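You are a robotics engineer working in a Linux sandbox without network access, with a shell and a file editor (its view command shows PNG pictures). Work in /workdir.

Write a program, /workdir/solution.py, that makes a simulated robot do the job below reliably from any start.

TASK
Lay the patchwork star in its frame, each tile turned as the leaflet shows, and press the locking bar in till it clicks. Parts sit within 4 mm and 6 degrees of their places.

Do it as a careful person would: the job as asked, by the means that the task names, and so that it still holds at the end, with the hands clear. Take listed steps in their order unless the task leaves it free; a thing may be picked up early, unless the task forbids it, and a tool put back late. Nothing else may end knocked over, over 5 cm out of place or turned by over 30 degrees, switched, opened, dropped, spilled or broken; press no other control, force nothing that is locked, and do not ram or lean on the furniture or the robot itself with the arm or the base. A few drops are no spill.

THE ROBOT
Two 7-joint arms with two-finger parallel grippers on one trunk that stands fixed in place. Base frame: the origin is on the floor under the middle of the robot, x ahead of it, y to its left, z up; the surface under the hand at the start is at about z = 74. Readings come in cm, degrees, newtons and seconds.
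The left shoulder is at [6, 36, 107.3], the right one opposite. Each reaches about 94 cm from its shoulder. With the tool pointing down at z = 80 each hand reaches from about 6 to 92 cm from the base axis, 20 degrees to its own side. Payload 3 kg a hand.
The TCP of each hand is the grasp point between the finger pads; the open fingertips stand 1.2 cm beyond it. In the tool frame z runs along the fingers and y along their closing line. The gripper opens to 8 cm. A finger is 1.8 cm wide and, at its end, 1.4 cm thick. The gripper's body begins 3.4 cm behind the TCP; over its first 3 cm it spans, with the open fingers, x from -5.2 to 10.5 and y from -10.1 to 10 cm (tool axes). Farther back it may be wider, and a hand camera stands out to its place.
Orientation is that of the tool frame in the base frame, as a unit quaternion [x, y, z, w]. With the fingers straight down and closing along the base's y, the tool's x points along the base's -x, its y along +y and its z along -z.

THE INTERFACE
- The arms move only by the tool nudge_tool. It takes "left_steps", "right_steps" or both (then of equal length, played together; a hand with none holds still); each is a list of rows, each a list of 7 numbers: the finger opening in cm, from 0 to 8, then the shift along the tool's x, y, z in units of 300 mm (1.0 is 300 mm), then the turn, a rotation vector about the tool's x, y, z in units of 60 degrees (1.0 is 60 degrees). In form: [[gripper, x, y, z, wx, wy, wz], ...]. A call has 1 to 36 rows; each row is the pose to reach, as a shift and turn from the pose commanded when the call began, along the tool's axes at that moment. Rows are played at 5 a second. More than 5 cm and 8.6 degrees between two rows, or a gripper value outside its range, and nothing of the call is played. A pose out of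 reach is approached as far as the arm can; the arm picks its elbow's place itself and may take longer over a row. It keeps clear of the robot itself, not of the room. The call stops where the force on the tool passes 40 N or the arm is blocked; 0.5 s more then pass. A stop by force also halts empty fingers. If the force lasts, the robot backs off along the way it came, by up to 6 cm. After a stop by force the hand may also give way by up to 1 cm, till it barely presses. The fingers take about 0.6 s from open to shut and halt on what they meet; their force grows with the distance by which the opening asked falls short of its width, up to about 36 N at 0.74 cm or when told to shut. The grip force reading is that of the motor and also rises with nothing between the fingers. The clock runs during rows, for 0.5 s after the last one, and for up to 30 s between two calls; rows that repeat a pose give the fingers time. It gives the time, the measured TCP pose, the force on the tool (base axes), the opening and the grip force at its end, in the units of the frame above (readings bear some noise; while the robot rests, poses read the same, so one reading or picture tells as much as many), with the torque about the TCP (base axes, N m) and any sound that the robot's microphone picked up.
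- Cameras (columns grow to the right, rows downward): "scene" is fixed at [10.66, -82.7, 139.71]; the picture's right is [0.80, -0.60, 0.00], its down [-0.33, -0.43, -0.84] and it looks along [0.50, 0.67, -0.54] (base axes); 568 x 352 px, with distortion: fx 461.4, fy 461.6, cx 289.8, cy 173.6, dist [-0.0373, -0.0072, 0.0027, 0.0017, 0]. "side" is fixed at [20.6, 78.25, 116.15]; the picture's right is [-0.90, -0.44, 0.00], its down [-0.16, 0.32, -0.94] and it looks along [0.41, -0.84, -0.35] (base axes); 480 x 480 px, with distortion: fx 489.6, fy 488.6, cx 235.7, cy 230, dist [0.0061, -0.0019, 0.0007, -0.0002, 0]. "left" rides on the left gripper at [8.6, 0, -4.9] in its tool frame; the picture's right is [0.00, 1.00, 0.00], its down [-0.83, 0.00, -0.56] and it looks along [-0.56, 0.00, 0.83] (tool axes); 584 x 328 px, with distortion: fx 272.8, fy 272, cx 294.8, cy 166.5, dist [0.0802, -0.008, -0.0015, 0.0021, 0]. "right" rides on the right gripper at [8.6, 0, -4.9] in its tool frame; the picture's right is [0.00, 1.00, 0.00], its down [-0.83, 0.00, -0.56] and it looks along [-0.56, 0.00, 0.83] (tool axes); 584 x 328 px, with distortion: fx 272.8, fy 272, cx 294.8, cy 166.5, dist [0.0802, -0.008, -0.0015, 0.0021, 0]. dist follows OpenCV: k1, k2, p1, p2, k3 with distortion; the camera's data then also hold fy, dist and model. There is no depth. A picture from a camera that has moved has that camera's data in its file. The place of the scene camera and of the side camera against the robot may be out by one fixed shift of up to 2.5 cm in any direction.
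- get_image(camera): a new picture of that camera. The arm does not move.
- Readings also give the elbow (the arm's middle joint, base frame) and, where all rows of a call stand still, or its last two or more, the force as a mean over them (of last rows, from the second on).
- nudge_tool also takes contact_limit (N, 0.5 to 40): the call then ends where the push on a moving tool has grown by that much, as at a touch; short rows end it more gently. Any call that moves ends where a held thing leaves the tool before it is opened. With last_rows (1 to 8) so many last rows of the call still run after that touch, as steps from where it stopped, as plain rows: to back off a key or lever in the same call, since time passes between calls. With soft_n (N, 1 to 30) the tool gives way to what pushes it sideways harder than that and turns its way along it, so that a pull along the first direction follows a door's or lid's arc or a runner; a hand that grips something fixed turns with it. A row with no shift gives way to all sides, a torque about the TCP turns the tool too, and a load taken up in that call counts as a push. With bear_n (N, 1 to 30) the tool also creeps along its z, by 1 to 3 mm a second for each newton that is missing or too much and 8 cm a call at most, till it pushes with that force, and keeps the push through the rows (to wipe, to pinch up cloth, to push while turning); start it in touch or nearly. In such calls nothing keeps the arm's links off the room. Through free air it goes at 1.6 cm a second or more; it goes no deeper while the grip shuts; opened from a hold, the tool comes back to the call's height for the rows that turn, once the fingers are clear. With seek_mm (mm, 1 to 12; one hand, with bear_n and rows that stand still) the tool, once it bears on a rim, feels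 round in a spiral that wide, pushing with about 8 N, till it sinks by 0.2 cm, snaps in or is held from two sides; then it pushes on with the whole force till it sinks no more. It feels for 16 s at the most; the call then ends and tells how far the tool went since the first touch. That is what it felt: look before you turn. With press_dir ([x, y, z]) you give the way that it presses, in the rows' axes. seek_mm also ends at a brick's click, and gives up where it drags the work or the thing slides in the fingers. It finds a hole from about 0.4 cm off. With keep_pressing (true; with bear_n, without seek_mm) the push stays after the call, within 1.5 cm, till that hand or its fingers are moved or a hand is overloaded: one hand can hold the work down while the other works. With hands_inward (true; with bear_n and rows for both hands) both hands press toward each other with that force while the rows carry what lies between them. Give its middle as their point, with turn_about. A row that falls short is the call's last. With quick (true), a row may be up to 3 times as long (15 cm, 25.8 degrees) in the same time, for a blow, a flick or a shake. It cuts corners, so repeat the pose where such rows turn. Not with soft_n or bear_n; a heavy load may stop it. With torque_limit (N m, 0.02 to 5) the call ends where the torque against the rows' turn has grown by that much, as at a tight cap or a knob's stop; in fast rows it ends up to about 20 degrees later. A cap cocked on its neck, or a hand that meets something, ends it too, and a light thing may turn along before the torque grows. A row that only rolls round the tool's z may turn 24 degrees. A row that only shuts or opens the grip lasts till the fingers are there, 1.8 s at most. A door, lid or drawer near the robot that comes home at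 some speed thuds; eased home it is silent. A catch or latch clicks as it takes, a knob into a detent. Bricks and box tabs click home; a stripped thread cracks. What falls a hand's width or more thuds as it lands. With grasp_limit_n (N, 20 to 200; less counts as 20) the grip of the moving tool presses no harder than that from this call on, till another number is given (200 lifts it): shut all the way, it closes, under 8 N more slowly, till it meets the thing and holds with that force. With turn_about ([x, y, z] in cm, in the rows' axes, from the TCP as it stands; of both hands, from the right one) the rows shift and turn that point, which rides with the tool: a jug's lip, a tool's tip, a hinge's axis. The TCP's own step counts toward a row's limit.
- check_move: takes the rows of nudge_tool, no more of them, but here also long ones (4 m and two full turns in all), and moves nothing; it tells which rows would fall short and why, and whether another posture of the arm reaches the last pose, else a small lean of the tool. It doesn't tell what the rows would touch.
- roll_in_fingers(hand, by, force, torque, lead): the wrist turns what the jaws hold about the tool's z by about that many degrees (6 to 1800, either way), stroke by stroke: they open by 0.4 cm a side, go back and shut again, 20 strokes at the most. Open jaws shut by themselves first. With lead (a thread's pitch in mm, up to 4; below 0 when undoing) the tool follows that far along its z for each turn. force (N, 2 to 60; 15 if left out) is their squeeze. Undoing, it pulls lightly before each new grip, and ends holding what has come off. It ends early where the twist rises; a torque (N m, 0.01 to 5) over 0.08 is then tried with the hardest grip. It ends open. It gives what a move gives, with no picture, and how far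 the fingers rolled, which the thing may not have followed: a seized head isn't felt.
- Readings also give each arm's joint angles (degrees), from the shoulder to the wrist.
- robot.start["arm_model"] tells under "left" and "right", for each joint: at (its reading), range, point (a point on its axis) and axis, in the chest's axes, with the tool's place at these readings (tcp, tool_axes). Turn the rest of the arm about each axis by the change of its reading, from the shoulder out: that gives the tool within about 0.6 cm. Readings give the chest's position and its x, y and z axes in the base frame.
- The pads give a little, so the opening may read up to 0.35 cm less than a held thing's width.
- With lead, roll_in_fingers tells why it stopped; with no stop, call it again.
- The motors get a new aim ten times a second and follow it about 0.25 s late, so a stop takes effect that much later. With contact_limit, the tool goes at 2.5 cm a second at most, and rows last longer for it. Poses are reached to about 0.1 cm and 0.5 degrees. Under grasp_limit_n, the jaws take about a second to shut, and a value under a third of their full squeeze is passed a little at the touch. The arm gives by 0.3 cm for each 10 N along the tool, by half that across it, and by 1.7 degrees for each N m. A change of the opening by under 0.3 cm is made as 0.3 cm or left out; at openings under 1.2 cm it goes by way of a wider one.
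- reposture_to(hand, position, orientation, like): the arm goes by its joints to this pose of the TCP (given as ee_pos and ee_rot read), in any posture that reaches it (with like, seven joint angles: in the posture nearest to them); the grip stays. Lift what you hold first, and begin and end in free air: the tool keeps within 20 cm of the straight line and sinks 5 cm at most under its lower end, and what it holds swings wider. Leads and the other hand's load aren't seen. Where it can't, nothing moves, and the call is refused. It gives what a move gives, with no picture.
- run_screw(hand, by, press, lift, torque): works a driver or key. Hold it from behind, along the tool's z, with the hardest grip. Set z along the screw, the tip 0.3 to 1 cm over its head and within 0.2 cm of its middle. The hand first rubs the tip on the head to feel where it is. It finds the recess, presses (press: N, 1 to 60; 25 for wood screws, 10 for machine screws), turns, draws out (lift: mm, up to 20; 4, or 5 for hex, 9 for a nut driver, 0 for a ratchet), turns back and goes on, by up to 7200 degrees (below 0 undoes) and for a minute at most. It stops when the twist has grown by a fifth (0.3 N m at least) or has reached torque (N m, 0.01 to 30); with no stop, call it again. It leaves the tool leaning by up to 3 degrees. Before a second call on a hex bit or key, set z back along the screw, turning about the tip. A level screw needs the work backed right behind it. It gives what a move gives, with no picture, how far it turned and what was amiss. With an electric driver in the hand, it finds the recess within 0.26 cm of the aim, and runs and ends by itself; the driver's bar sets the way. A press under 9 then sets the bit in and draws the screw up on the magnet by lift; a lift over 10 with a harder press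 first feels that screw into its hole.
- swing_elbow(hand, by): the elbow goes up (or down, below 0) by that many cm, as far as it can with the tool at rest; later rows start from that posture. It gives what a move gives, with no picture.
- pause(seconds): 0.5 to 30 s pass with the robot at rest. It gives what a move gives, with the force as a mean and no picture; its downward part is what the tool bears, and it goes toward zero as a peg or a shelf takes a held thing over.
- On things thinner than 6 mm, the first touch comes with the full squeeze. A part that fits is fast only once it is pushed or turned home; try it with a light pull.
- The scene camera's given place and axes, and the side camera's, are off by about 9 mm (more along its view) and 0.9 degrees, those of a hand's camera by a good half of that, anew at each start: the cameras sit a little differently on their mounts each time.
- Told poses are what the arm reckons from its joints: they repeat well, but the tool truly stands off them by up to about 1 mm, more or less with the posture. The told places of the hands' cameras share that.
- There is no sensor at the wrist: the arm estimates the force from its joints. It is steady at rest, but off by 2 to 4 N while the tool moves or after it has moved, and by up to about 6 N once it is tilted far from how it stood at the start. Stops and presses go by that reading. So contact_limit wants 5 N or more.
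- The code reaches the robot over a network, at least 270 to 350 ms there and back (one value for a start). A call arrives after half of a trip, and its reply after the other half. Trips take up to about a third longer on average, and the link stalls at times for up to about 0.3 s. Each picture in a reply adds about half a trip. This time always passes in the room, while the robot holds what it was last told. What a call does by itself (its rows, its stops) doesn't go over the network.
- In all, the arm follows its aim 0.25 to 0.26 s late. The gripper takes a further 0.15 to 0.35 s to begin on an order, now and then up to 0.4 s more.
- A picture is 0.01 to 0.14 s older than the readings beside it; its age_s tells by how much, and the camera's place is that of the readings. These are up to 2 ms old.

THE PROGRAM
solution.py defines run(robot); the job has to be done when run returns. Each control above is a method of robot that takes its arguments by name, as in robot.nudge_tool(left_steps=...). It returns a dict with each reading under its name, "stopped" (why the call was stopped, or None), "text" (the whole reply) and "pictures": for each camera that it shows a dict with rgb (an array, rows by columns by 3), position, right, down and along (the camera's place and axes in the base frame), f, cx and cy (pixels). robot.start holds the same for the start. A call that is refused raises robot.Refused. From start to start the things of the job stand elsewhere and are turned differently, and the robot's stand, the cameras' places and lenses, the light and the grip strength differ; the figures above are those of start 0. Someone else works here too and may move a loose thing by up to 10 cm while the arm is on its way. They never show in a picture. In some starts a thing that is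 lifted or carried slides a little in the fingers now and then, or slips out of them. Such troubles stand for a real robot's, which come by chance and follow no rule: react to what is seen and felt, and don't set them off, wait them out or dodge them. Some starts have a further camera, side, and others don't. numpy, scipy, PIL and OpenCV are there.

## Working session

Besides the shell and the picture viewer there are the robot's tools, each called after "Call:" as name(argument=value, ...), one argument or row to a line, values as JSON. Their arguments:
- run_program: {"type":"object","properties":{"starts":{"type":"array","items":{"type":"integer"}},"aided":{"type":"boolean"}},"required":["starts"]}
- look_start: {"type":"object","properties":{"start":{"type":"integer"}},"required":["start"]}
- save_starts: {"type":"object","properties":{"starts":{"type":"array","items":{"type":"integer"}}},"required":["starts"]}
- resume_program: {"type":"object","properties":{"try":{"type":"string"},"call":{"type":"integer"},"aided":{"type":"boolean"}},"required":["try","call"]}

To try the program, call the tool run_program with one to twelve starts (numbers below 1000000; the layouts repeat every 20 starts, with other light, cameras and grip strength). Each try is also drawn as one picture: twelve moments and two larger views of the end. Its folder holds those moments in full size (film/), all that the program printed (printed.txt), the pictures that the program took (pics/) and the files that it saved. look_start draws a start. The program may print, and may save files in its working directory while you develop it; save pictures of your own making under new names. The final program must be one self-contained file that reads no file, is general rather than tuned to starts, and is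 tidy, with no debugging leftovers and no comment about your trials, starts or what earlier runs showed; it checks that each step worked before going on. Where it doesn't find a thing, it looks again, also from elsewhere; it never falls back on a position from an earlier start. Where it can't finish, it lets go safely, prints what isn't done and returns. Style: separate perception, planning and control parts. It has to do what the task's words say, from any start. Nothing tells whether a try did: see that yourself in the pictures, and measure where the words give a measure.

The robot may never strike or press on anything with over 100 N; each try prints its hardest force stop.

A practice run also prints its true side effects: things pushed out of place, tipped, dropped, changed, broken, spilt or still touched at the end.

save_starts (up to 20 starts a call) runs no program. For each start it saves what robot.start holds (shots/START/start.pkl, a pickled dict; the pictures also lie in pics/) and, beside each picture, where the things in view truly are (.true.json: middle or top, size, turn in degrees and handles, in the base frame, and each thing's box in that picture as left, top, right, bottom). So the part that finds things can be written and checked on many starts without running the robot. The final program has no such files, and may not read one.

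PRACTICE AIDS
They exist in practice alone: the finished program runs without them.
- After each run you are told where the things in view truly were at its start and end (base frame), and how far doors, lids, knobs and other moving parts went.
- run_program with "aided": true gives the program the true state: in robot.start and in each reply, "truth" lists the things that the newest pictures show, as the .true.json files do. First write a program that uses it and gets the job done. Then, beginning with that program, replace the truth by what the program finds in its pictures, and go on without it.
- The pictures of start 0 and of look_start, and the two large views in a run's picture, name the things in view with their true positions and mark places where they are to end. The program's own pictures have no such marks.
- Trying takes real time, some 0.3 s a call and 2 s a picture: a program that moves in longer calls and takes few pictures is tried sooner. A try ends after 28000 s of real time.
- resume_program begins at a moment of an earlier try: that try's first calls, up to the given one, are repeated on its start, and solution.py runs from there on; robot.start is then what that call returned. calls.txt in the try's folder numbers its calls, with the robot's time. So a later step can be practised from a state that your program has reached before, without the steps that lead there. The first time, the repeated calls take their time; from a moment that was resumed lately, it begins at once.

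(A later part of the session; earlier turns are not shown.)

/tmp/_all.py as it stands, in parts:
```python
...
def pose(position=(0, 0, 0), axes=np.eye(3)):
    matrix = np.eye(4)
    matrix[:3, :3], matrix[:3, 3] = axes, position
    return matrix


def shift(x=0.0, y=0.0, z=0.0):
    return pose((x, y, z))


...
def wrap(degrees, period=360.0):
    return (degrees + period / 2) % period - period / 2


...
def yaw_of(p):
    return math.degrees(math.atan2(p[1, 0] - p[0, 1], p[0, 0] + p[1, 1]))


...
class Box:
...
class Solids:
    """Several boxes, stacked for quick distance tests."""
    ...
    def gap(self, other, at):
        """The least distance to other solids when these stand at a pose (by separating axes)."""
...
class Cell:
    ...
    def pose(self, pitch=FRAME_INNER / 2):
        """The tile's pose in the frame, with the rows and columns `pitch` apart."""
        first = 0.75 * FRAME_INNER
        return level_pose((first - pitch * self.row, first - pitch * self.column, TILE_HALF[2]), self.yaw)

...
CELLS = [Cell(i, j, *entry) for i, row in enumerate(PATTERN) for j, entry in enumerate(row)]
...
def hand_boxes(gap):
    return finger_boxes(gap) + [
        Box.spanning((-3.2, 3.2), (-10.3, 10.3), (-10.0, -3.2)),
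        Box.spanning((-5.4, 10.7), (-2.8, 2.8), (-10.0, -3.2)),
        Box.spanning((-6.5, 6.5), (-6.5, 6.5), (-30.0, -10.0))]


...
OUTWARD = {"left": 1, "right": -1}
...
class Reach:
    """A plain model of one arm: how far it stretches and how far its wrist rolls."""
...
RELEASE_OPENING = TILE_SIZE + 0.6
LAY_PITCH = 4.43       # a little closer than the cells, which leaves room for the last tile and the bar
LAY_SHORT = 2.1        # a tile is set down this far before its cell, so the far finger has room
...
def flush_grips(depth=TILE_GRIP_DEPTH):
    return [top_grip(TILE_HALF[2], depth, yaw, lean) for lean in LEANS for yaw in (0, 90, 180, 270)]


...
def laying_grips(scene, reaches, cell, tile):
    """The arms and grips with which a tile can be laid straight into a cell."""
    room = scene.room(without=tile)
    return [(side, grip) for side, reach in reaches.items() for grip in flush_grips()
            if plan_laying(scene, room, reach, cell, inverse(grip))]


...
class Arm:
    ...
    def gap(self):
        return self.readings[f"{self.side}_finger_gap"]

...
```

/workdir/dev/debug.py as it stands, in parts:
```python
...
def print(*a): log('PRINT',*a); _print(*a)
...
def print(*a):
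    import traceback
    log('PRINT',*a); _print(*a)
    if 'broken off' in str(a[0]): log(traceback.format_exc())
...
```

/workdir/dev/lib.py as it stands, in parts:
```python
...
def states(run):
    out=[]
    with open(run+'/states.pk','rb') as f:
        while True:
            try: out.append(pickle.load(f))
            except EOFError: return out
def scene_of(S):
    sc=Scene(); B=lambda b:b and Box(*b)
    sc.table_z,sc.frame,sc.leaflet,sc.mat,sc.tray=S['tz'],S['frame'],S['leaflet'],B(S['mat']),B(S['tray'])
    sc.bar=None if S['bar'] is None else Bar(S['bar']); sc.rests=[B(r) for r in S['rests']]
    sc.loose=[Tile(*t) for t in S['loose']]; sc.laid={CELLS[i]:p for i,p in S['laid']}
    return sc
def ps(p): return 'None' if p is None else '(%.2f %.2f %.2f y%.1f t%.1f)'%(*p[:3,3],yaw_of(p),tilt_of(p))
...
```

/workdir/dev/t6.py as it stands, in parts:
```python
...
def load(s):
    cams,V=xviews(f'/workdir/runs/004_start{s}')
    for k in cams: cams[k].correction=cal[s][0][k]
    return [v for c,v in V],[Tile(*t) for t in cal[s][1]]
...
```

View /workdir/runs/024_start74/film.png

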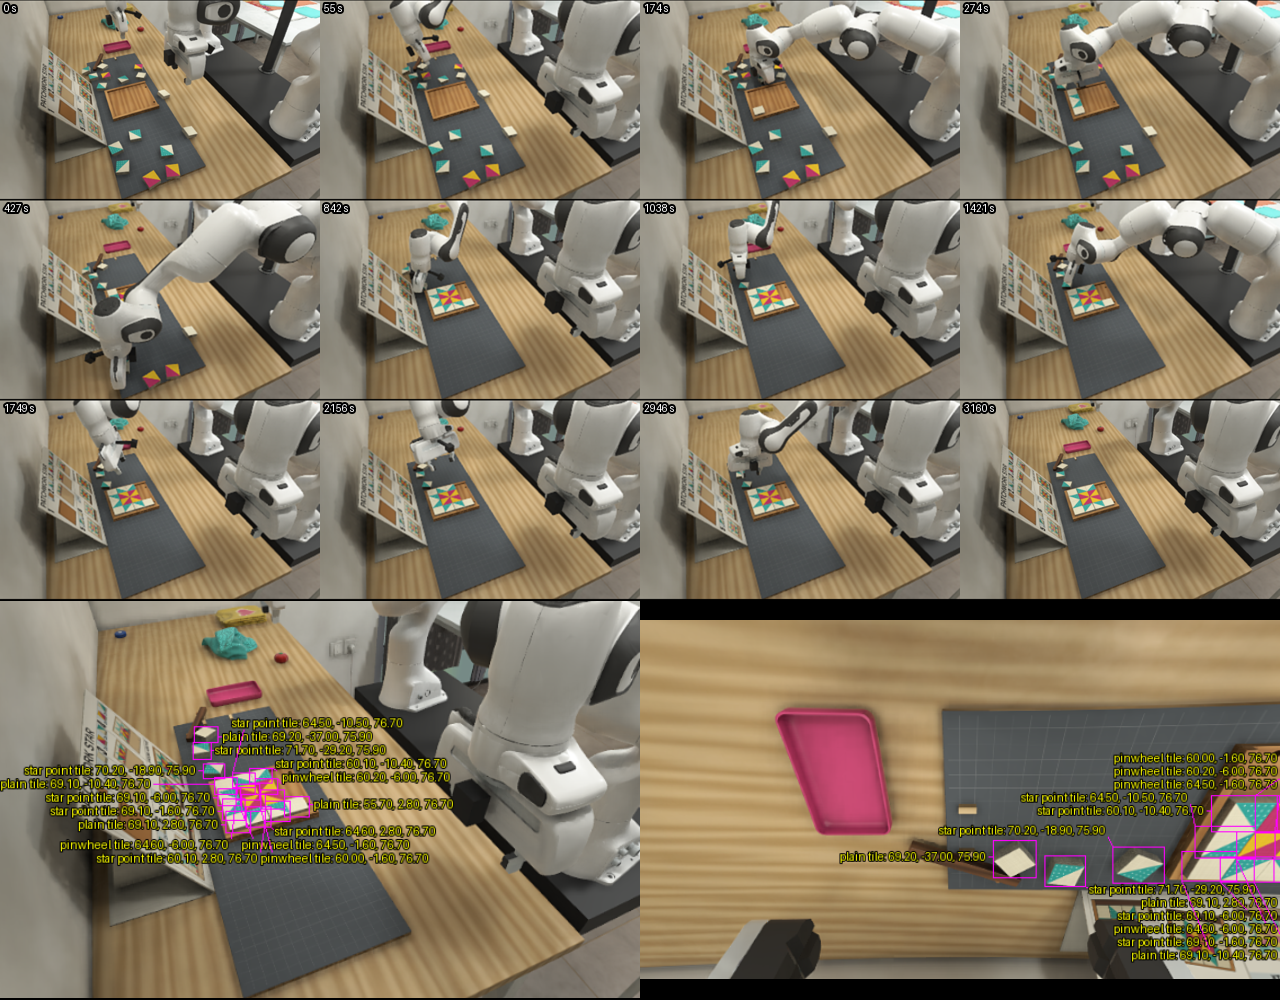

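```bash
cd /workdir; sed -n '520,645p' runs/024_start74/log.txt | cut -c1-210
```

```text
work_at STATE #460
bring_tile ======== the plain tile of row 4, place 1
  #462 793s l (44.52 24.00 80.56 y5 t15) e [-0.04  0.06  0.03] 0.1 F [-0.3  0.  -1.1] gap 5.76/5.7 q7 56/26  
approach -> left plain (45.89 23.96 75.49 y4.5 t15.2) cost 0.3 open 5.7 grip [0.   0.   0.75]
  #463 pic 91 left
update_tiles -> pla(45.86 23.96 75.51 y4.2 t16.5)
  #464 795s l (44.37 23.94 80.54 y4 t16) e [-0.01  0.03  0.01] 0.3 F [-1.4 -0.3 -1.5] gap 5.76/5.7 q7 55/27  
  #465 798s l (45.65 23.96 76.23 y4 t16) e [-0.02  0.03  0.06] 0.2 F [-0.2  0.4 -0.8] gap 5.76/5.7 q7 57/27  
  #466 799s l (45.65 23.96 76.23 y4 t16) e [-0.02  0.03  0.07] 0.3 F [-0.1  0.3 -0.9] gap 4.35/3.5 q7 57/26  
  #467 802s l (45.65 23.96 81.83 y4 t16) e [-0.06  0.05  0.02] 0.2 F [-0.3  2.1 -0.8] gap 4.35/3.5 q7 54/26  
  #468 pic 92 left
measure_held -> [-0.02  0.    0.75] z-axis [ 0. -0. -1.] x-axis [-1.  0.  0.] was [0.   0.   0.75] z-axis [ 0. -0. -1.] x-axis [-1.  0.  0.]
  #470 806s l (53.78 2.28 81.26 y-90 t0) e [-0.05  0.04  0.05] 0.2 F [ 0.6  0.3 -0.7] gap 4.32/3.5 q7 -38/-55  
  #471 pic 93 left
measure_held -> [-0.12 -0.    1.27] z-axis [-0.    0.01 -1.  ] x-axis [-1.   -0.01  0.  ] was [-0.02  0.    0.75] z-axis [ 0. -0. -1.] x-axis [-1.  0.  0.]
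track_frame -> True (62.47 -3.84 75.78 y0.2 t0.0)
  #472 808s l (53.77 2.37 81.79 y-89 t1) e [-0.05 -0.05 -0.03] 0.4 F [-0.6  0.2 -0.7] gap 4.32/3.5 q7 -38/-54  
  #473 811s l (53.77 2.37 78.34 y-89 t1) e [-0.07 -0.03  0.03] 0.2 F [-0.2 -0.3 -0.8] gap 4.32/3.5 q7 -36/-54  
  #474 812s l (53.77 2.97 78.34 y-89 t1) e [-0.06 -0.08  0.02] 0.3 F [ 0.1 -3.1 -1.6] gap 4.32/3.5 q7 -36/-55  
  #475 814s l (53.77 2.97 77.99 y-89 t1) e [ 0.02 -0.1   0.14] 0.4 F [-0.2 -2.9  0.3] gap 4.32/3.5 q7 -36/-55  
  #476 815s l (53.77 2.97 77.99 y-89 t1) e [-0.07  0.06  0.03] 0.1 F [ 0.5  0.9 -0.4] gap 5.01/5.0 q7 -36/-54  
  #477 817s l (53.77 2.97 80.19 y-89 t1) e [-0.02  0.02  0.03] 0.2 F [ 0.8  0.3 -1.8] gap 5.01/5.0 q7 -37/-54  
  #478 818s l (49.58 2.83 79.69 y-90 t1) e [-0.02 -0.    0.01] 0.3 F [ 0.4  0.  -1.8] gap 0.00/0.0 q7 -34/-52  
  #479 820s l (49.58 2.83 77.69 y-90 t1) e [ 0.02 -0.01  0.  ] 0.3 F [ 0.2  1.1 -2. ] gap 0.00/0.0 q7 -32/-52  
  #480 822s l (52.28 2.84 77.69 y-90 t1) e [-0.03 -0.    0.05] 0.3 F [-0.2  0.9 -0.9] gap 0.00/0.0 q7 -35/-54  
  #481 824s l (51.88 2.84 80.69 y-90 t1) e [-0.01 -0.01 -0.03] 0.3 F [-1.2  0.7 -1.2] gap 0.00/0.0 q7 -36/-54  
  #483 826s l (55.89 0.62 86.30 y-90 t12) e [-0.06  0.01  0.04] 0.2 F [-1.3 -0.3 -1.6] gap 7.95/8.0 q7 -35/-52  
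  #484 pic 94 left
track_frame -> True (62.47 -3.79 75.78 y0.0 t0.0)
measure_laid -> off [0.08 0.01] -0.0
work_at STATE #484
bring_tile ======== the star tile of row 4, place 2
  #486 831s l (45.00 45.00 103.98 y0 t0) e [-0.02  0.    0.07] 0.3 F [ 0.  0. -1.] gap 7.95/8.0 q7 -14/-13  
  #488 835s r (71.98 -18.36 81.20 y-23 t8) e [0.02 0.05 0.07] 0.4 F [ 1.1 -1.3  1.6] gap 5.76/5.7 q7 51/-40  
approach -> right star (72.56 -18.60 75.88 y-22.6 t0.0) cost 10.5 open 5.7 grip [0.   0.   0.86]
  #489 pic 95 right
update_tiles -> sta(72.60 -18.57 75.85 y-22.4 t0.0)
  #490 837s r (72.02 -18.33 81.17 y-22 t8) e [0.16 0.   0.14] 0.3 F [ 1.2 -1.1  1.5] gap 5.76/5.7 q7 51/-40  
  #491 840s r (72.60 -18.57 76.72 y-22 t8) e [-0.08  0.03 -0.06] 0.3 F [ 0.7 -0.9  0.9] gap 5.76/5.7 q7 51/-40  
  #492 842s r (72.60 -18.57 76.72 y-22 t8) e [-0.08  0.02 -0.07] 0.3 F [ 0.8 -0.9  0.8] gap 4.35/3.5 q7 51/-40  
  #493 844s r (72.60 -18.57 81.35 y-22 t8) e [-0.07  0.03 -0.03] 0.3 F [ 2.  -1.7  0.2] gap 4.35/3.5 q7 50/-39  
  #494 pic 96 right
measure_held -> None was [0.12 0.   0.86] z-axis [-0.14 -0.   -0.99] x-axis [-0.99 -0.    0.14]
  #495 pic 97 right
measure_held -> None was [0.12 0.   0.86] z-axis [-0.14 -0.   -0.99] x-axis [-0.99 -0.    0.14]
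set_aside 
  #497 848s r (71.99 -18.78 81.35 y-22 t8) e [-0.07  0.   -0.08] 0.3 F [ 1.6 -1.1  1.2] gap 4.35/3.5 q7 50/-39  
  #498 850s r (71.99 -18.78 76.80 y-22 t8) e [-0.09  0.   -0.08] 0.3 F [ 1.8 -0.3 -0.4] gap 4.35/3.5 q7 52/-40  
  #499 852s r (71.99 -18.78 76.80 y-22 t8) e [-0.08  0.   -0.08] 0.3 F [ 1.8 -0.3 -0.1] gap 5.04/5.0 q7 52/-40  
  #500 854s r (71.99 -18.78 80.80 y-22 t8) e [-0.08  0.   -0.04] 0.3 F [1.6 0.5 0.4] gap 5.04/5.0 q7 51/-39  
  #502 857s r (64.21 -4.51 94.85 y-22 t20) e [-0.14  0.09 -0.09] 0.4 F [-0.2  0.1 -0.5] gap 8.01/8.0 q7 48/-50  
  #503 pic 98 right
track_frame -> True (62.23 -3.83 75.78 y0.0 t0.0)
review -> []
work_at STATE #503
bring_tile ======== the star tile of row 4, place 2
  #505 860s r (71.99 -18.78 81.13 y-22 t0) e [ 0.07 -0.18 -0.01] 0.2 F [ 3. -2.  0.] gap 5.70/5.7 q7 44/-37  
approach -> right star (71.99 -18.78 75.88 y-22.4 t0.0) cost 10.0 open 5.7 grip [0.   0.   0.75]
  #506 pic 99 right
update_tiles -> sta(72.01 -18.72 75.84 y-22.6 t0.0)
  #507 862s r (72.01 -18.72 81.09 y-23 t0) e [-0.    0.06  0.07] 0.3 F [ 2.9 -1.1  0.7] gap 5.70/5.7 q7 45/-37  
  #508 865s r (72.01 -18.72 76.59 y-23 t0) e [0.05 0.09 0.09] 0.3 F [ 0.5 -1.9  1.9] gap 5.70/5.7 q7 45/-38  
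  #509 866s r (72.01 -18.72 76.59 y-23 t0) e [0.04 0.08 0.08] 0.3 F [ 0.4 -1.9  1.9] gap 4.35/3.5 q7 45/-38  
  #510 868s r (72.01 -18.72 81.23 y-23 t0) e [-0.05  0.05  0.1 ] 0.2 F [ 1.5 -2.5 -0.3] gap 4.35/3.5 q7 44/-37  
  #511 pic 100 right
measure_held -> [-0.2   0.01  0.76] z-axis [-0.01 -0.   -1.  ] x-axis [-1.   -0.    0.01] was [0.   0.   0.75] z-axis [-0. -0. -1.] x-axis [-1. -0.  0.]
  #512 pic 101 right
measure_held -> [-0.2   0.01  0.76] z-axis [-0.01 -0.   -1.  ] x-axis [-1.   -0.    0.01] was [-0.2   0.01  0.76] z-axis [-0.01 -0.   -1.  ] x-axis [-1.   -0.    0.01]
set_aside 
  #514 872s r (71.54 -18.75 81.33 y-23 t0) e [ 0.05  0.04 -0.02] 0.3 F [ 2.  -1.4  0.5] gap 4.35/3.5 q7 45/-38  
  #515 875s r (71.54 -18.75 76.69 y-23 t1) e [ 0.03  0.   -0.01] 0.3 F [3.  0.1 1.8] gap 4.35/3.5 q7 45/-38  
  #516 876s r (71.54 -18.75 76.69 y-23 t1) e [ 0.02  0.   -0.02] 0.2 F [2.6 0.5 0.4] gap 5.04/5.0 q7 45/-38  
  #517 878s r (71.54 -18.75 80.69 y-23 t1) e [-0.01  0.04 -0.07] 0.2 F [ 1.7 -1.3  1.1] gap 5.04/5.0 q7 45/-38  
  #519 881s r (63.96 -4.55 94.85 y-23 t20) e [-0.09  0.03 -0.06] 0.4 F [ 1.4  0.5 -0.9] gap 8.01/8.0 q7 48/-50  
  #520 pic 102 right
track_frame -> True (62.22 -3.82 75.78 y0.0 t0.0)
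review -> []
work_at STATE #520
bring_tile ======== the star tile of row 4, place 2
  #523 890s r (79.43 -37.14 80.92 y173 t12) e [ 0.03  0.03 -0.02] 0.3 F [-0.2  0.4 -0.4] gap 5.70/5.7 q7 -160/173  
approach -> right star (78.27 -37.38 75.70 y172.5 t19.3) cost 10.7 open 5.7 grip [0.   0.   0.86]
  #524 pic 103 right
update_tiles -> pla(69.07 -36.94 75.89 y38.3 t0.0) sta(78.45 -37.33 75.58 y173.1 t17.7)
  #525 892s r (79.48 -37.28 80.83 y173 t10) e [0.05 0.03 0.08] 0.4 F [ 0.7 -0.5 -1.5] gap 5.70/5.7 q7 -160/174  
  #526 895s r (78.71 -37.34 76.40 y173 t10) e [ 0.1   0.09 -0.02] 0.4 F [-0.3 -0.9  0.2] gap 5.70/5.7 q7 -159/174  
  #527 896s r (78.71 -37.34 76.40 y173 t10) e [ 0.1   0.08 -0.01] 0.4 F [-0.4 -1.2  0.3] gap 4.35/3.5 q7 -159/174  
  #528 898s r (78.71 -37.34 82.00 y173 t10) e [0.12 0.09 0.02] 0.4 F [-0.2 -0.4 -0.3] gap 4.35/3.5 q7 -159/174  
  #529 pic 104 right
measure_held -> [-0.17  0.    0.86] z-axis [ 0.14 -0.   -0.99] x-axis [-0.99  0.   -0.14] was [-0.12  0.    0.86] z-axis [ 0.14 -0.   -0.99] x-axis [-0.99  0.   -0.14]
  #530 pic 105 right
measure_held -> [-0.2   0.    0.86] z-axis [ 0.14 -0.   -0.99] x-axis [-0.99  0.   -0.14] was [-0.17  0.    0.86] z-axis [ 0.14 -0.   -0.99] x-axis [-0.99  0.   -0.14]
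set_aside 
  #532 903s r (71.83 -29.32 82.02 y173 t8) e [-0.09 -0.04 -0.03] 0.2 F [2.1 0.4 1.2] gap 4.35/3.5 q7 -138/167  
  #533 906s r (71.83 -29.32 76.81 y173 t8) e [-0.07 -0.08 -0.07] 0.3 F [ 1.4 -0.1  0.2] gap 4.35/3.5 q7 -135/166  
  #534 908s r (71.83 -29.32 76.81 y173 t8) e [-0.06 -0.08 -0.07] 0.3 F [1.4 0.  0.3] gap 5.04/5.0 q7 -136/166  
  #535 910s r (71.83 -29.32 80.81 y173 t8) e [-0.09 -0.05 -0.05] 0.3 F [ 1.1 -0.7 -0.4] gap 5.04/5.0 q7 -137/166  
  #537 913s r (60.36 -3.60 94.85 y173 t20) e [-0.21 -0.   -0.1 ] 0.3 F [ 0.3  0.1 -0.6] gap 8.01/8.0 q7 -105/138  
  #538 pic 106 right
track_frame -> True (62.19 -3.83 75.78 y0.1 t0.0)
review -> []
work_at STATE #538
bring_tile ======== the star tile of row 4, place 2
  #540 918s r (71.75 -29.31 81.13 y173 t0) e [ 0.18 -0.11  0.06] 0.2 F [ 0.6 -0.1  0.6] gap 5.70/5.7 q7 -144/167  
approach -> right star (71.75 -29.31 75.88 y173.1 t0.0) cost 10.0 open 5.7 grip [0.   0.   0.75]
  #541 pic 107 right
update_tiles -> pla(69.07 -36.94 75.89 y38.3 t0.0) sta(71.73 -18.83 75.88 y-22.7 t0.0) sta(71.66 -29.31 75.84 y173.4 t0.0)
  #542 920s r (71.66 -29.31 81.09 y173 t0) e [-0.04  0.06 -0.01] 0.3 F [ 1.2 -1.1  1.3] gap 5.70/5.7 q7 -144/168  
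  #543 922s r (71.66 -29.31 76.59 y173 t0) e [-0.01  0.05 -0.01] 0.3 F [0.  0.  2.1] gap 5.70/5.7 q7 -143/168  
  #544 924s r (71.66 -29.31 76.59 y173 t0) e [-0.01  0.05  0.01] 0.3 F [0.1 0.1 2.2] gap 4.35/3.5 q7 -143/168  
  #545 926s r (71.66 -29.31 81.23 y173 t0) e [-0.02  0.05  0.01] 0.3 F [ 0.4 -0.1  0.3] gap 4.35/3.5 q7 -144/168  
  #546 pic 108 right
measure_held -> [0.06 0.02 0.63] z-axis [ 0.07 -0.01 -1.  ] x-axis [-1.    0.   -0.07] was [0.   0.   0.75] z-axis [-0.  0. -1.] x-axis [-1. -0.  0.]
  #547 pic 109 right
measure_held -> [0.05 0.02 0.63] z-axis [ 0.07 -0.01 -1.  ] x-axis [-1.    0.   -0.07] was [0.06 0.02 0.63] z-axis [ 0.07 -0.01 -1.  ] x-axis [-1.    0.   -0.07]
set_aside 
  #549 929s r (71.63 -29.30 81.23 y173 t4) e [-0.08  0.03  0.01] 0.4 F [ 0.8 -1.7  2.1] gap 4.35/3.5 q7 -141/167  
  #550 932s r (71.63 -29.30 76.56 y173 t4) e [-0.02  0.05  0.18] 0.3 F [ 0.4 -0.1  3.7] gap 4.35/3.5 q7 -139/167  
  #551 934s r (71.63 -29.30 76.56 y173 t4) e [ 0.    0.04 -0.03] 0.3 F [ 1.2  0.3 -0.1] gap 5.04/5.0 q7 -139/167  
  #552 936s r (71.63 -29.30 80.56 y173 t4) e [-0.02  0.07  0.03] 0.3 F [ 0.5 -1.7 -0.4] gap 5.04/5.0 q7 -141/167  
  #554 939s r (60.33 -3.62 94.85 y173 t20) e [-0.1   0.06 -0.04] 0.3 F [2.6 0.8 0.1] gap 8.01/8.0 q7 -106/138  
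  #555 pic 110 right
track_frame -> True (62.20 -3.81 75.78 y0.1 t0.0)
review -> []
work_at STATE #555
bring_tile ======== the star tile of row 4, place 2
  #558 951s r (71.72 -29.32 81.13 y-97 t0) e [0.05 0.01 0.07] 0.2 F [ 0.3 -0.1  0.4] gap 5.70/5.7 q7 104/-102  
```

```bash
cd /workdir; cat > dev/t56.py <<'E'
exec(open('/workdir/dev/lib.py').read())
start=pickle.load(open('/workdir/shots/14/start.pkl','rb'))
R={s:Reach(start,s) for s in OUTWARD}
S={n:s for n,w,s in states('/workdir/runs/024_start74')}
sc=scene_of(S[484]); cell=CELLS[13]
print(ps(sc.frame)); print([ps(r.pose) for r in sc.rests])
for c,p in sc.laid.items(): print(c,(p-c.pose())[:2,3],wrap(yaw_of(p)-c.yaw))
print(len(laying_grips(sc,R,cell,None)))
g=flush_grips()[1]; down=sc.frame@shift(-LAY_SHORT,0,0.03)@cell.pose(LAY_PITCH)@g
room=sc.room(); H=Solids(hand_boxes(RELEASE_OPENING))
for p,h in zip(room.poses,room.halves):
    d=H.gap(Solids([Box(p,h)]),down)
    if d<0.7: print(ps(p),h,d)
E
python3 dev/t56.py; sed -n '348,460p' runs/024_start74/log.txt | grep -v "^  #.*F \[" | cut -c1-200
```

```text
(62.47 -3.79 75.78 y0.0 t0.0)
['(60.27 -43.92 75.38 y90.0 t0.0)', '(68.27 -43.92 75.38 y90.0 t0.0)']
the plain tile of row 1, place 1 [0.01 0.02] 0.08370069523616053
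the star tile of row 1, place 2 [0.02 0.15] 0.035192376301438344
the star tile of row 1, place 3 [0.02 0.1 ] -0.1956489540401094
the plain tile of row 1, place 4 [0.03 0.23] -0.0569546459749688
the star tile of row 2, place 1 [0.06 0.  ] -0.0505534548838682
the pinwheel tile of row 2, place 2 [-0.06  0.09] -0.0895834580896917
the pinwheel tile of row 2, place 3 [-0.23  0.19] 0.0797308282515985
the star tile of row 2, place 4 [-0.22  0.18] -0.09292784538271803
the star tile of row 3, place 1 [-0.03 -0.  ] -0.004911524417508417
the pinwheel tile of row 3, place 2 [-0.24  0.06] 0.04479142925833912
the pinwheel tile of row 3, place 3 [0.11 0.15] -0.09915898788119648
the star tile of row 3, place 4 [0.05 0.21] -0.5074057997199475
the plain tile of row 4, place 1 [0.08 0.01] -0.03142928245208054
0
(62.17 -3.79 75.38 y0.0 t0.0) [10.45 10.15  0.4 ] 0.48000000000000675
(60.00 -1.49 76.66 y-179.9 t0.0) [2.2 2.2 0.9] 0.09425865730671656
bring_tile ======== the star tile of row 3, place 1
approach -> right star (75.38 -29.09 75.85 y3.5 t0.0) cost 0.9 open 5.7 grip [0.   0.   0.86]
  #313 pic 61 right
update_tiles -> sta(72.60 -18.61 75.85 y-22.5 t0.0) pla(69.11 -36.90 75.84 y38.1 t0.0) sta(75.43 -29.12 75.80 y3.5 t0.0) sta(78.37 -37.31 75.52 y172.3 t18.4)
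  #318 pic 62 right
measure_held -> [-0.3  -0.01  0.82] z-axis [ 0.16  0.   -0.99] x-axis [-0.  1.  0.] was [-0.12  0.    0.86] z-axis [ 0.14  0.   -0.99] x-axis [0. 1. 0.]
  #319 pic 63 right
measure_held -> [-0.28 -0.    0.82] z-axis [ 0.14 -0.   -0.99] x-axis [ 0.  1. -0.] was [-0.3  -0.01  0.82] z-axis [ 0.16  0.   -0.99] x-axis [-0.  1.  0.]
set_aside 
PRINT the star tile of row 3, place 1: something kept the tile out of its cell
  #329 pic 64 left
track_frame -> True (62.20 -3.86 75.78 y0.1 t0.0)
measure_laid -> None
  #332 pic 65 left
  #335 pic 66 left
  #338 pic 67 left
  #341 pic 68 left
  #346 pic 69 right
  #349 pic 70 right
  #352 pic 71 right
  #355 pic 72 right
find_bar -> True [ 70.47 -44.05  75.73] z-axis [-0.92  0.39 -0.11] x-axis [0.39 0.92 0.  ]
search -> tz 73.98 frame (62.22 -3.88 75.78 y0.1 t0.0) leaflet (78.24 -3.88 73.98 y0.0 t0.0) bar (70.47 -44.05 75.73 y67.1 t96.4)
pla(69.07 -36.94 75.89 y38.3 t0.0) sta(72.56 -18.60 75.88 y-22.6 t0.0) pin(66.76 37.24 75.88 y12.3 t0.0) sta(74.81 20.80 75.88 y9.0 t0.0) sta(71.61 -29.18 75.88 y3.2 t0.0) sta(78.27 -37.38 75.70 y172.
  #358 pic 73 right
update_tiles -> sta(72.56 -18.60 75.88 y-22.6 t0.0)
  #361 pic 74 right
track_frame -> True (62.24 -3.85 75.78 y0.2 t0.0)
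review -> []
work_at STATE #361
bring_tile ======== the star tile of row 3, place 1
approach -> right star (71.61 -29.18 75.88 y3.2 t0.0) cost 0.5 open 5.7 grip [0.   0.   0.86]
  #364 pic 75 right
update_tiles -> pla(69.07 -36.94 75.89 y38.3 t0.0) sta(72.56 -18.60 75.88 y-22.6 t0.0) sta(71.64 -29.16 75.83 y3.4 t0.0) sta(78.27 -37.38 75.70 y172.5 t19.3)
  #369 pic 76 right
measure_held -> [-0.27  0.    1.08] z-axis [-0.1   0.01 -1.  ] x-axis [0.   1.   0.01] was [-0.12  0.    0.86] z-axis [ 0.14  0.   -0.99] x-axis [ 0.  1. -0.]
  #373 pic 77 right
measure_held -> [-0.29  0.    1.08] z-axis [-0.1  0.  -1. ] x-axis [0. 1. 0.] was [-0.27  0.    1.08] z-axis [-0.1   0.01 -1.  ] x-axis [0.   1.   0.01]
track_frame -> True (62.24 -3.85 75.78 y0.2 t0.0)
  #386 pic 78 right
track_frame -> True (62.21 -3.87 75.78 y0.1 t0.0)
measure_laid -> off [-0.03 -0.  ] -0.0
work_at STATE #386
bring_tile ======== the pinwheel tile of row 3, place 2
approach -> left pinwheel (59.33 37.11 75.88 y-15.9 t0.0) cost 0.0 open 5.7 grip [0.   0.   0.75]
  #391 pic 79 left
update_tiles -> pin(66.76 37.24 75.88 y12.3 t0.0) pin(59.31 37.11 75.87 y-16.2 t0.0)
  #396 pic 80 left
measure_held -> [-0.06 -0.01  1.38] z-axis [ 0.02 -0.01 -1.  ] x-axis [-0.   -1.    0.01] was [-0.    0.    0.75] z-axis [-0. -0. -1.] x-axis [-0. -1. -0.]
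  #399 pic 81 left
measure_held -> [-0.1   0.01  1.64] z-axis [ 0.04 -0.   -1.  ] x-axis [ 0. -1.  0.] was [-0.06 -0.01  1.38] z-axis [ 0.02 -0.01 -1.  ] x-axis [-0.   -1.    0.01]
track_frame -> True (62.21 -3.87 75.78 y0.1 t0.0)
  #412 pic 82 left
track_frame -> True (62.49 -3.83 75.78 y0.1 t0.0)
measure_laid -> off [-0.24  0.06] 0.0
work_at STATE #412
```

```bash
cd /workdir; sed -n '348,368p' runs/024_start74/log.txt | cut -c1-260; grep -B22 "something kept" runs/024_start79/log.txt | cut -c1-260; sed -n '/^lock/,$p' runs/024_start79/log.txt | grep -v "^  #.*F \[" | cut -c1-200 | head -60; grep "^search" -A1 runs/024_start79/log.txt | cut -c1-600; cat dev/t27.py
```

```text
bring_tile ======== the star tile of row 3, place 1
  #312 530s r (75.42 -29.72 81.17 y-86 t8) e [-0.11 -0.03 -0.1 ] 0.4 F [ 2.   0.8 -0.6] gap 5.70/5.7 q7 79/-89  
approach -> right star (75.38 -29.09 75.85 y3.5 t0.0) cost 0.9 open 5.7 grip [0.   0.   0.86]
  #313 pic 61 right
update_tiles -> sta(72.60 -18.61 75.85 y-22.5 t0.0) pla(69.11 -36.90 75.84 y38.1 t0.0) sta(75.43 -29.12 75.80 y3.5 t0.0) sta(78.37 -37.31 75.52 y172.3 t18.4)
  #314 532s r (75.46 -29.75 81.12 y-87 t8) e [0.07 0.01 0.01] 0.2 F [ 1.9 -0.6 -1.7] gap 5.70/5.7 q7 79/-89  
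  #315 535s r (75.43 -29.12 76.66 y-87 t8) e [0.01 0.05 0.09] 0.2 F [ 1.4 -0.2  1. ] gap 5.70/5.7 q7 78/-89  
  #316 536s r (75.43 -29.12 76.66 y-87 t8) e [0.01 0.04 0.09] 0.2 F [ 1.2 -0.2  1.2] gap 4.35/3.5 q7 78/-89  
  #317 538s r (75.43 -29.12 81.35 y-87 t8) e [0.02 0.01 0.1 ] 0.2 F [ 1.  -0.3 -1.8] gap 4.35/3.5 q7 79/-89  
  #318 pic 62 right
measure_held -> [-0.3  -0.01  0.82] z-axis [ 0.16  0.   -0.99] x-axis [-0.  1.  0.] was [-0.12  0.    0.86] z-axis [ 0.14  0.   -0.99] x-axis [0. 1. 0.]
  #319 pic 63 right
measure_held -> [-0.28 -0.    0.82] z-axis [ 0.14 -0.   -0.99] x-axis [ 0.  1. -0.] was [-0.3  -0.01  0.82] z-axis [ 0.16  0.   -0.99] x-axis [-0.  1.  0.]
set_aside 
  #321 542s r (71.75 -29.20 81.35 y-87 t8) e [0.06 0.01 0.07] 0.3 F [2.4 0.  0.6] gap 4.35/3.5 q7 78/-89  
  #322 545s r (71.75 -29.20 76.79 y-87 t8) e [0.01 0.04 0.09] 0.3 F [ 3.1  2.6 -0.9] gap 4.35/3.5 q7 77/-89  
  #323 546s r (71.75 -29.20 76.79 y-87 t8) e [0.01 0.05 0.1 ] 0.2 F [ 3.   2.7 -0.8] gap 5.04/5.0 q7 77/-89  
  #324 548s r (71.75 -29.20 80.79 y-87 t8) e [ 0.02 -0.01  0.11] 0.3 F [ 1.5  0.8 -0.5] gap 5.04/5.0 q7 78/-89  
PRINT the star tile of row 3, place 1: something kept the tile out of its cell
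  #326 552s r (45.00 -45.00 103.98 y0 t0) e [0.   0.1  0.13] 0.4 F [ 0.5 -0.6 -0.4] gap 8.01/8.0 q7 -8/13  
  #328 556s l (62.28 2.83 86.30 y0 t12) e [-0.    0.01  0.03] 0.3 F [ 0.3 -0.2 -0.7] gap 7.98/8.0 q7 24/29  
  #211 356s r (62.14 -32.11 81.11 y-86 t0) e [-0.04  0.01 -0.03] 0.1 F [ 0.   1.1 -1.1] gap 5.71/5.7 q7 111/-90  
  #212 359s r (62.14 -32.11 76.61 y-86 t0) e [0.01 0.02 0.01] 0.1 F [-0.2  0.3  0.4] gap 5.71/5.7 q7 106/-90  
  #213 360s r (62.14 -32.11 76.61 y-86 t0) e [-0.    0.01  0.  ] 0.1 F [-0.2  0.2  0.4] gap 4.32/3.5 q7 106/-90  
  #214 362s r (62.14 -32.11 81.24 y-86 t0) e [-0.    0.01 -0.  ] 0.1 F [ 1.   1.1 -1.6] gap 4.32/3.5 q7 104/-90  
  #215 pic 43 right
measure_held -> [0.04 0.02 0.65] z-axis [ 0.  0. -1.] x-axis [-0. -1. -0.] was [-0.    0.    0.75] z-axis [-0.  0. -1.] x-axis [-0. -1.  0.]
  #218 370s r (62.49 -1.66 81.17 y90 t0) e [0.04 0.02 0.04] 0.2 F [-0.2  0.6 -0.7] gap 4.32/3.5 q7 -30/59  
  #219 pic 44 right
measure_held -> [ 0.33 -0.07  0.37] z-axis [ 0.01  0.   -1.  ] x-axis [-0. -1. -0.] was [0.04 0.02 0.65] z-axis [ 0.  0. -1.] x-axis [-0. -1. -0.]
track_frame -> True (62.27 0.96 75.79 y0.3 t0.0)
  #221 375s r (54.55 8.96 104.69 y0 t5) e [0.   0.   0.06] 0.1 F [-1.4 -0.2 -1.7] gap 4.32/3.5 q7 55/-43  
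  #222 pic 45 right
  #224 379s r (54.55 -7.04 104.69 y0 t5) e [ 0.04 -0.03 -0.02] 0.1 F [-0.8  2.1 -0.8] gap 4.32/3.5 q7 36/-31  
  #225 pic 46 right
find_frame -> True (62.31 0.91 75.79 y0.3 t0.0)
  #226 pic 47 right
measure_held -> [0.06 0.04 0.82] z-axis [ 0.03  0.   -1.  ] x-axis [-0. -1. -0.] was [0.04 0.02 0.65] z-axis [ 0.  0. -1.] x-axis [-0. -1. -0.]
set_aside 
  #228 384s r (53.97 -14.17 104.69 y0 t2) e [-0.02 -0.06  0.03] 0.4 F [ 0.1  2.2 -1.4] gap 4.32/3.5 q7 22/-25  
  #230 397s r (53.97 -14.17 76.76 y0 t2) e [-0.01  0.02 -0.01] 0.3 F [0.1 0.3 1.4] gap 4.32/3.5 q7 50/-24  
  #231 399s r (53.97 -14.17 76.76 y0 t2) e [-0.01  0.01  0.  ] 0.3 F [0.6 0.1 1.4] gap 5.02/5.0 q7 49/-24  
  #232 401s r (53.97 -14.17 80.76 y0 t2) e [-0.06  0.02  0.  ] 0.3 F [-0.4  1.2 -1.2] gap 5.02/5.0 q7 46/-24  
PRINT the pinwheel tile of row 2, place 3: something kept the tile out of its cell
lock STATE #532
  #537 pic 104 right
  #540 pic 105 right
  #543 pic 106 right
find_bar -> True [ 66.74 -44.72  74.89] z-axis [ 0.   -0.01 -1.  ] x-axis [ 1.   -0.07  0.  ]
find -> pegs [ 20.1  -40.24   0.  ] [  8.14 -51.32  -0.01]
approach -> right bar (66.74 -44.72 74.89 y10.5 t179.5) cost 7.5 open 2.8 grip [ 7.75 -0.   -0.9 ]
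  #546 pic 107 right
PRINT the locking bar: it was not under the hand
  #550 pic 108 right
  #553 pic 109 right
  #556 pic 110 right
find_bar -> True [ 58.69 -47.    74.91] z-axis [-0.   -0.01 -1.  ] x-axis [ 1.   -0.07 -0.  ]
find -> pegs [ 12.05 -42.5    0.02] [  0.08 -53.58   0.02]
drag 
PRINT the locking bar: it had to be drawn into the open first
  #565 pic 111 right
  #568 pic 112 right
  #571 pic 113 right
find_bar -> True [ 62.06 -43.55  74.89] z-axis [ 0.   -0.01 -1.  ] x-axis [ 1.   -0.03  0.  ]
find -> pegs [ 15.44 -38.78  -0.  ] [  3.45 -50.42  -0.01]
approach -> right bar (62.06 -43.55 74.89 y5.4 t179.4) cost 10.0 open 2.8 grip [ 7.75  0.02 -1.55]
  #574 pic 114 right
  #586 pic 115 left
fit_presented_bar -> 31 0.86 [-0.03  0.01 -0.24] [-0.21 -0.62  0.1 ]
fit STATE #594 [-1.5  0.   1.7] z-axis [-0.  0. -1.] x-axis [-1.  0.  0.]
  #597 pic 116 left
measure_held_bar -> [-1.52  0.    1.7 ] z-axis [-0.  0. -1.] x-axis [-1.  0.  0.]
track_frame -> True (62.26 1.12 75.79 y0.2 t0.0)
insert (52.50 2.61 78.39 y-90 t0)
insert -> True
  #604 pic 117 left
  #607 pic 118 left
  #610 pic 119 left
find_bar -> True [52.56  1.07 76.86] z-axis [-0.05 -0.    1.  ] x-axis [ 0.01 -1.   -0.  ]
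track_frame -> True (62.27 1.09 75.79 y0.2 t0.0)
find -> pegs [0.11 0.01 0.17] [0.08 0.01 0.18]
press STATE #610
  #623 pic 120 left
  #626 pic 121 left
  #629 pic 122 left
find_bar -> True [52.43  1.07 76.7 ] z-axis [0.02 0.01 1.  ] x-axis [-0.01  1.   -0.01]
track_frame -> True (62.27 1.07 75.79 y0.2 t0.0)
find -> pegs [-0.08  0.04  0.04] [-0.12  0.04 -0.03]
  #632 pic 123 left
track_frame -> True (62.28 1.07 75.79 y0.2 t0.0)
  #635 pic 124 left
track_frame -> True (62.31 1.05 75.79 y0.2 t0.0)
measure_laid -> off [-0.06  0.15] -0.0
  #638 pic 125 left
track_frame -> True (62.30 1.07 75.79 y0.2 t0.0)
measure_laid -> off [-0.04  0.13] -0.1
review -> []
PRINT The star is laid and the bar has clicked home.
search -> tz 73.99 frame (62.29 0.99 75.79 y0.2 t0.0) leaflet (78.26 0.96 73.99 y-0.4 t0.0) bar (66.75 -44.75 74.97 y-15.3 t178.5)
pin(52.33 -38.54 75.90 y-113.6 t0.0) sta(70.89 -15.99 75.89 y-3.6 t0.0) sta(60.08 -24.62 75.89 y68.6 t0.0) pla(70.91 -23.87 75.89 y2.1 t0.0) pin(69.73 17.24 76.42 y-86.4 t6.3) pla(52.78 34.25 75.89 y59.6 t0.0) pin(53.82 -14.27 75.89 y-89.6 t0.0) sta(76.37 -33.22 75.89 y-84.3 t0.0) sta(71.15 32.12 75.89 y-61.6 t0.0) sta(79.17 31.09 75.46 y-98.8 t13.7)
exec(open('/workdir/dev/lib.py').read())
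for run in sorted(glob.glob('/workdir/runs/%s*'%sys.argv[1])):
    n=len(stream(run)); cams,V=views(run,only=[n-1]); v=V[n-1]; sc=scene_of(states(run)[-1][2]); sc.loose=[]; sc.bar=Bar(bar_seats(sc.frame)[0])
    if len(sc.laid)<16: continue
    sc.track_frame([v]); off=[]
    for c in CELLS:
        p=sc.measure_laid(v,c,c.pose()); off.append((np.nan,)*2 if p is None else (p-c.pose())[:2,3])
    off=np.array(off); r=np.hypot(*off.T); k=np.nanargmax(r)
    print(run[-7:],np.isnan(r).sum(),'max %.2f'%r[k],k,off[k],'last',off[15],'row4 x',off[12:,0],flush=True)
```

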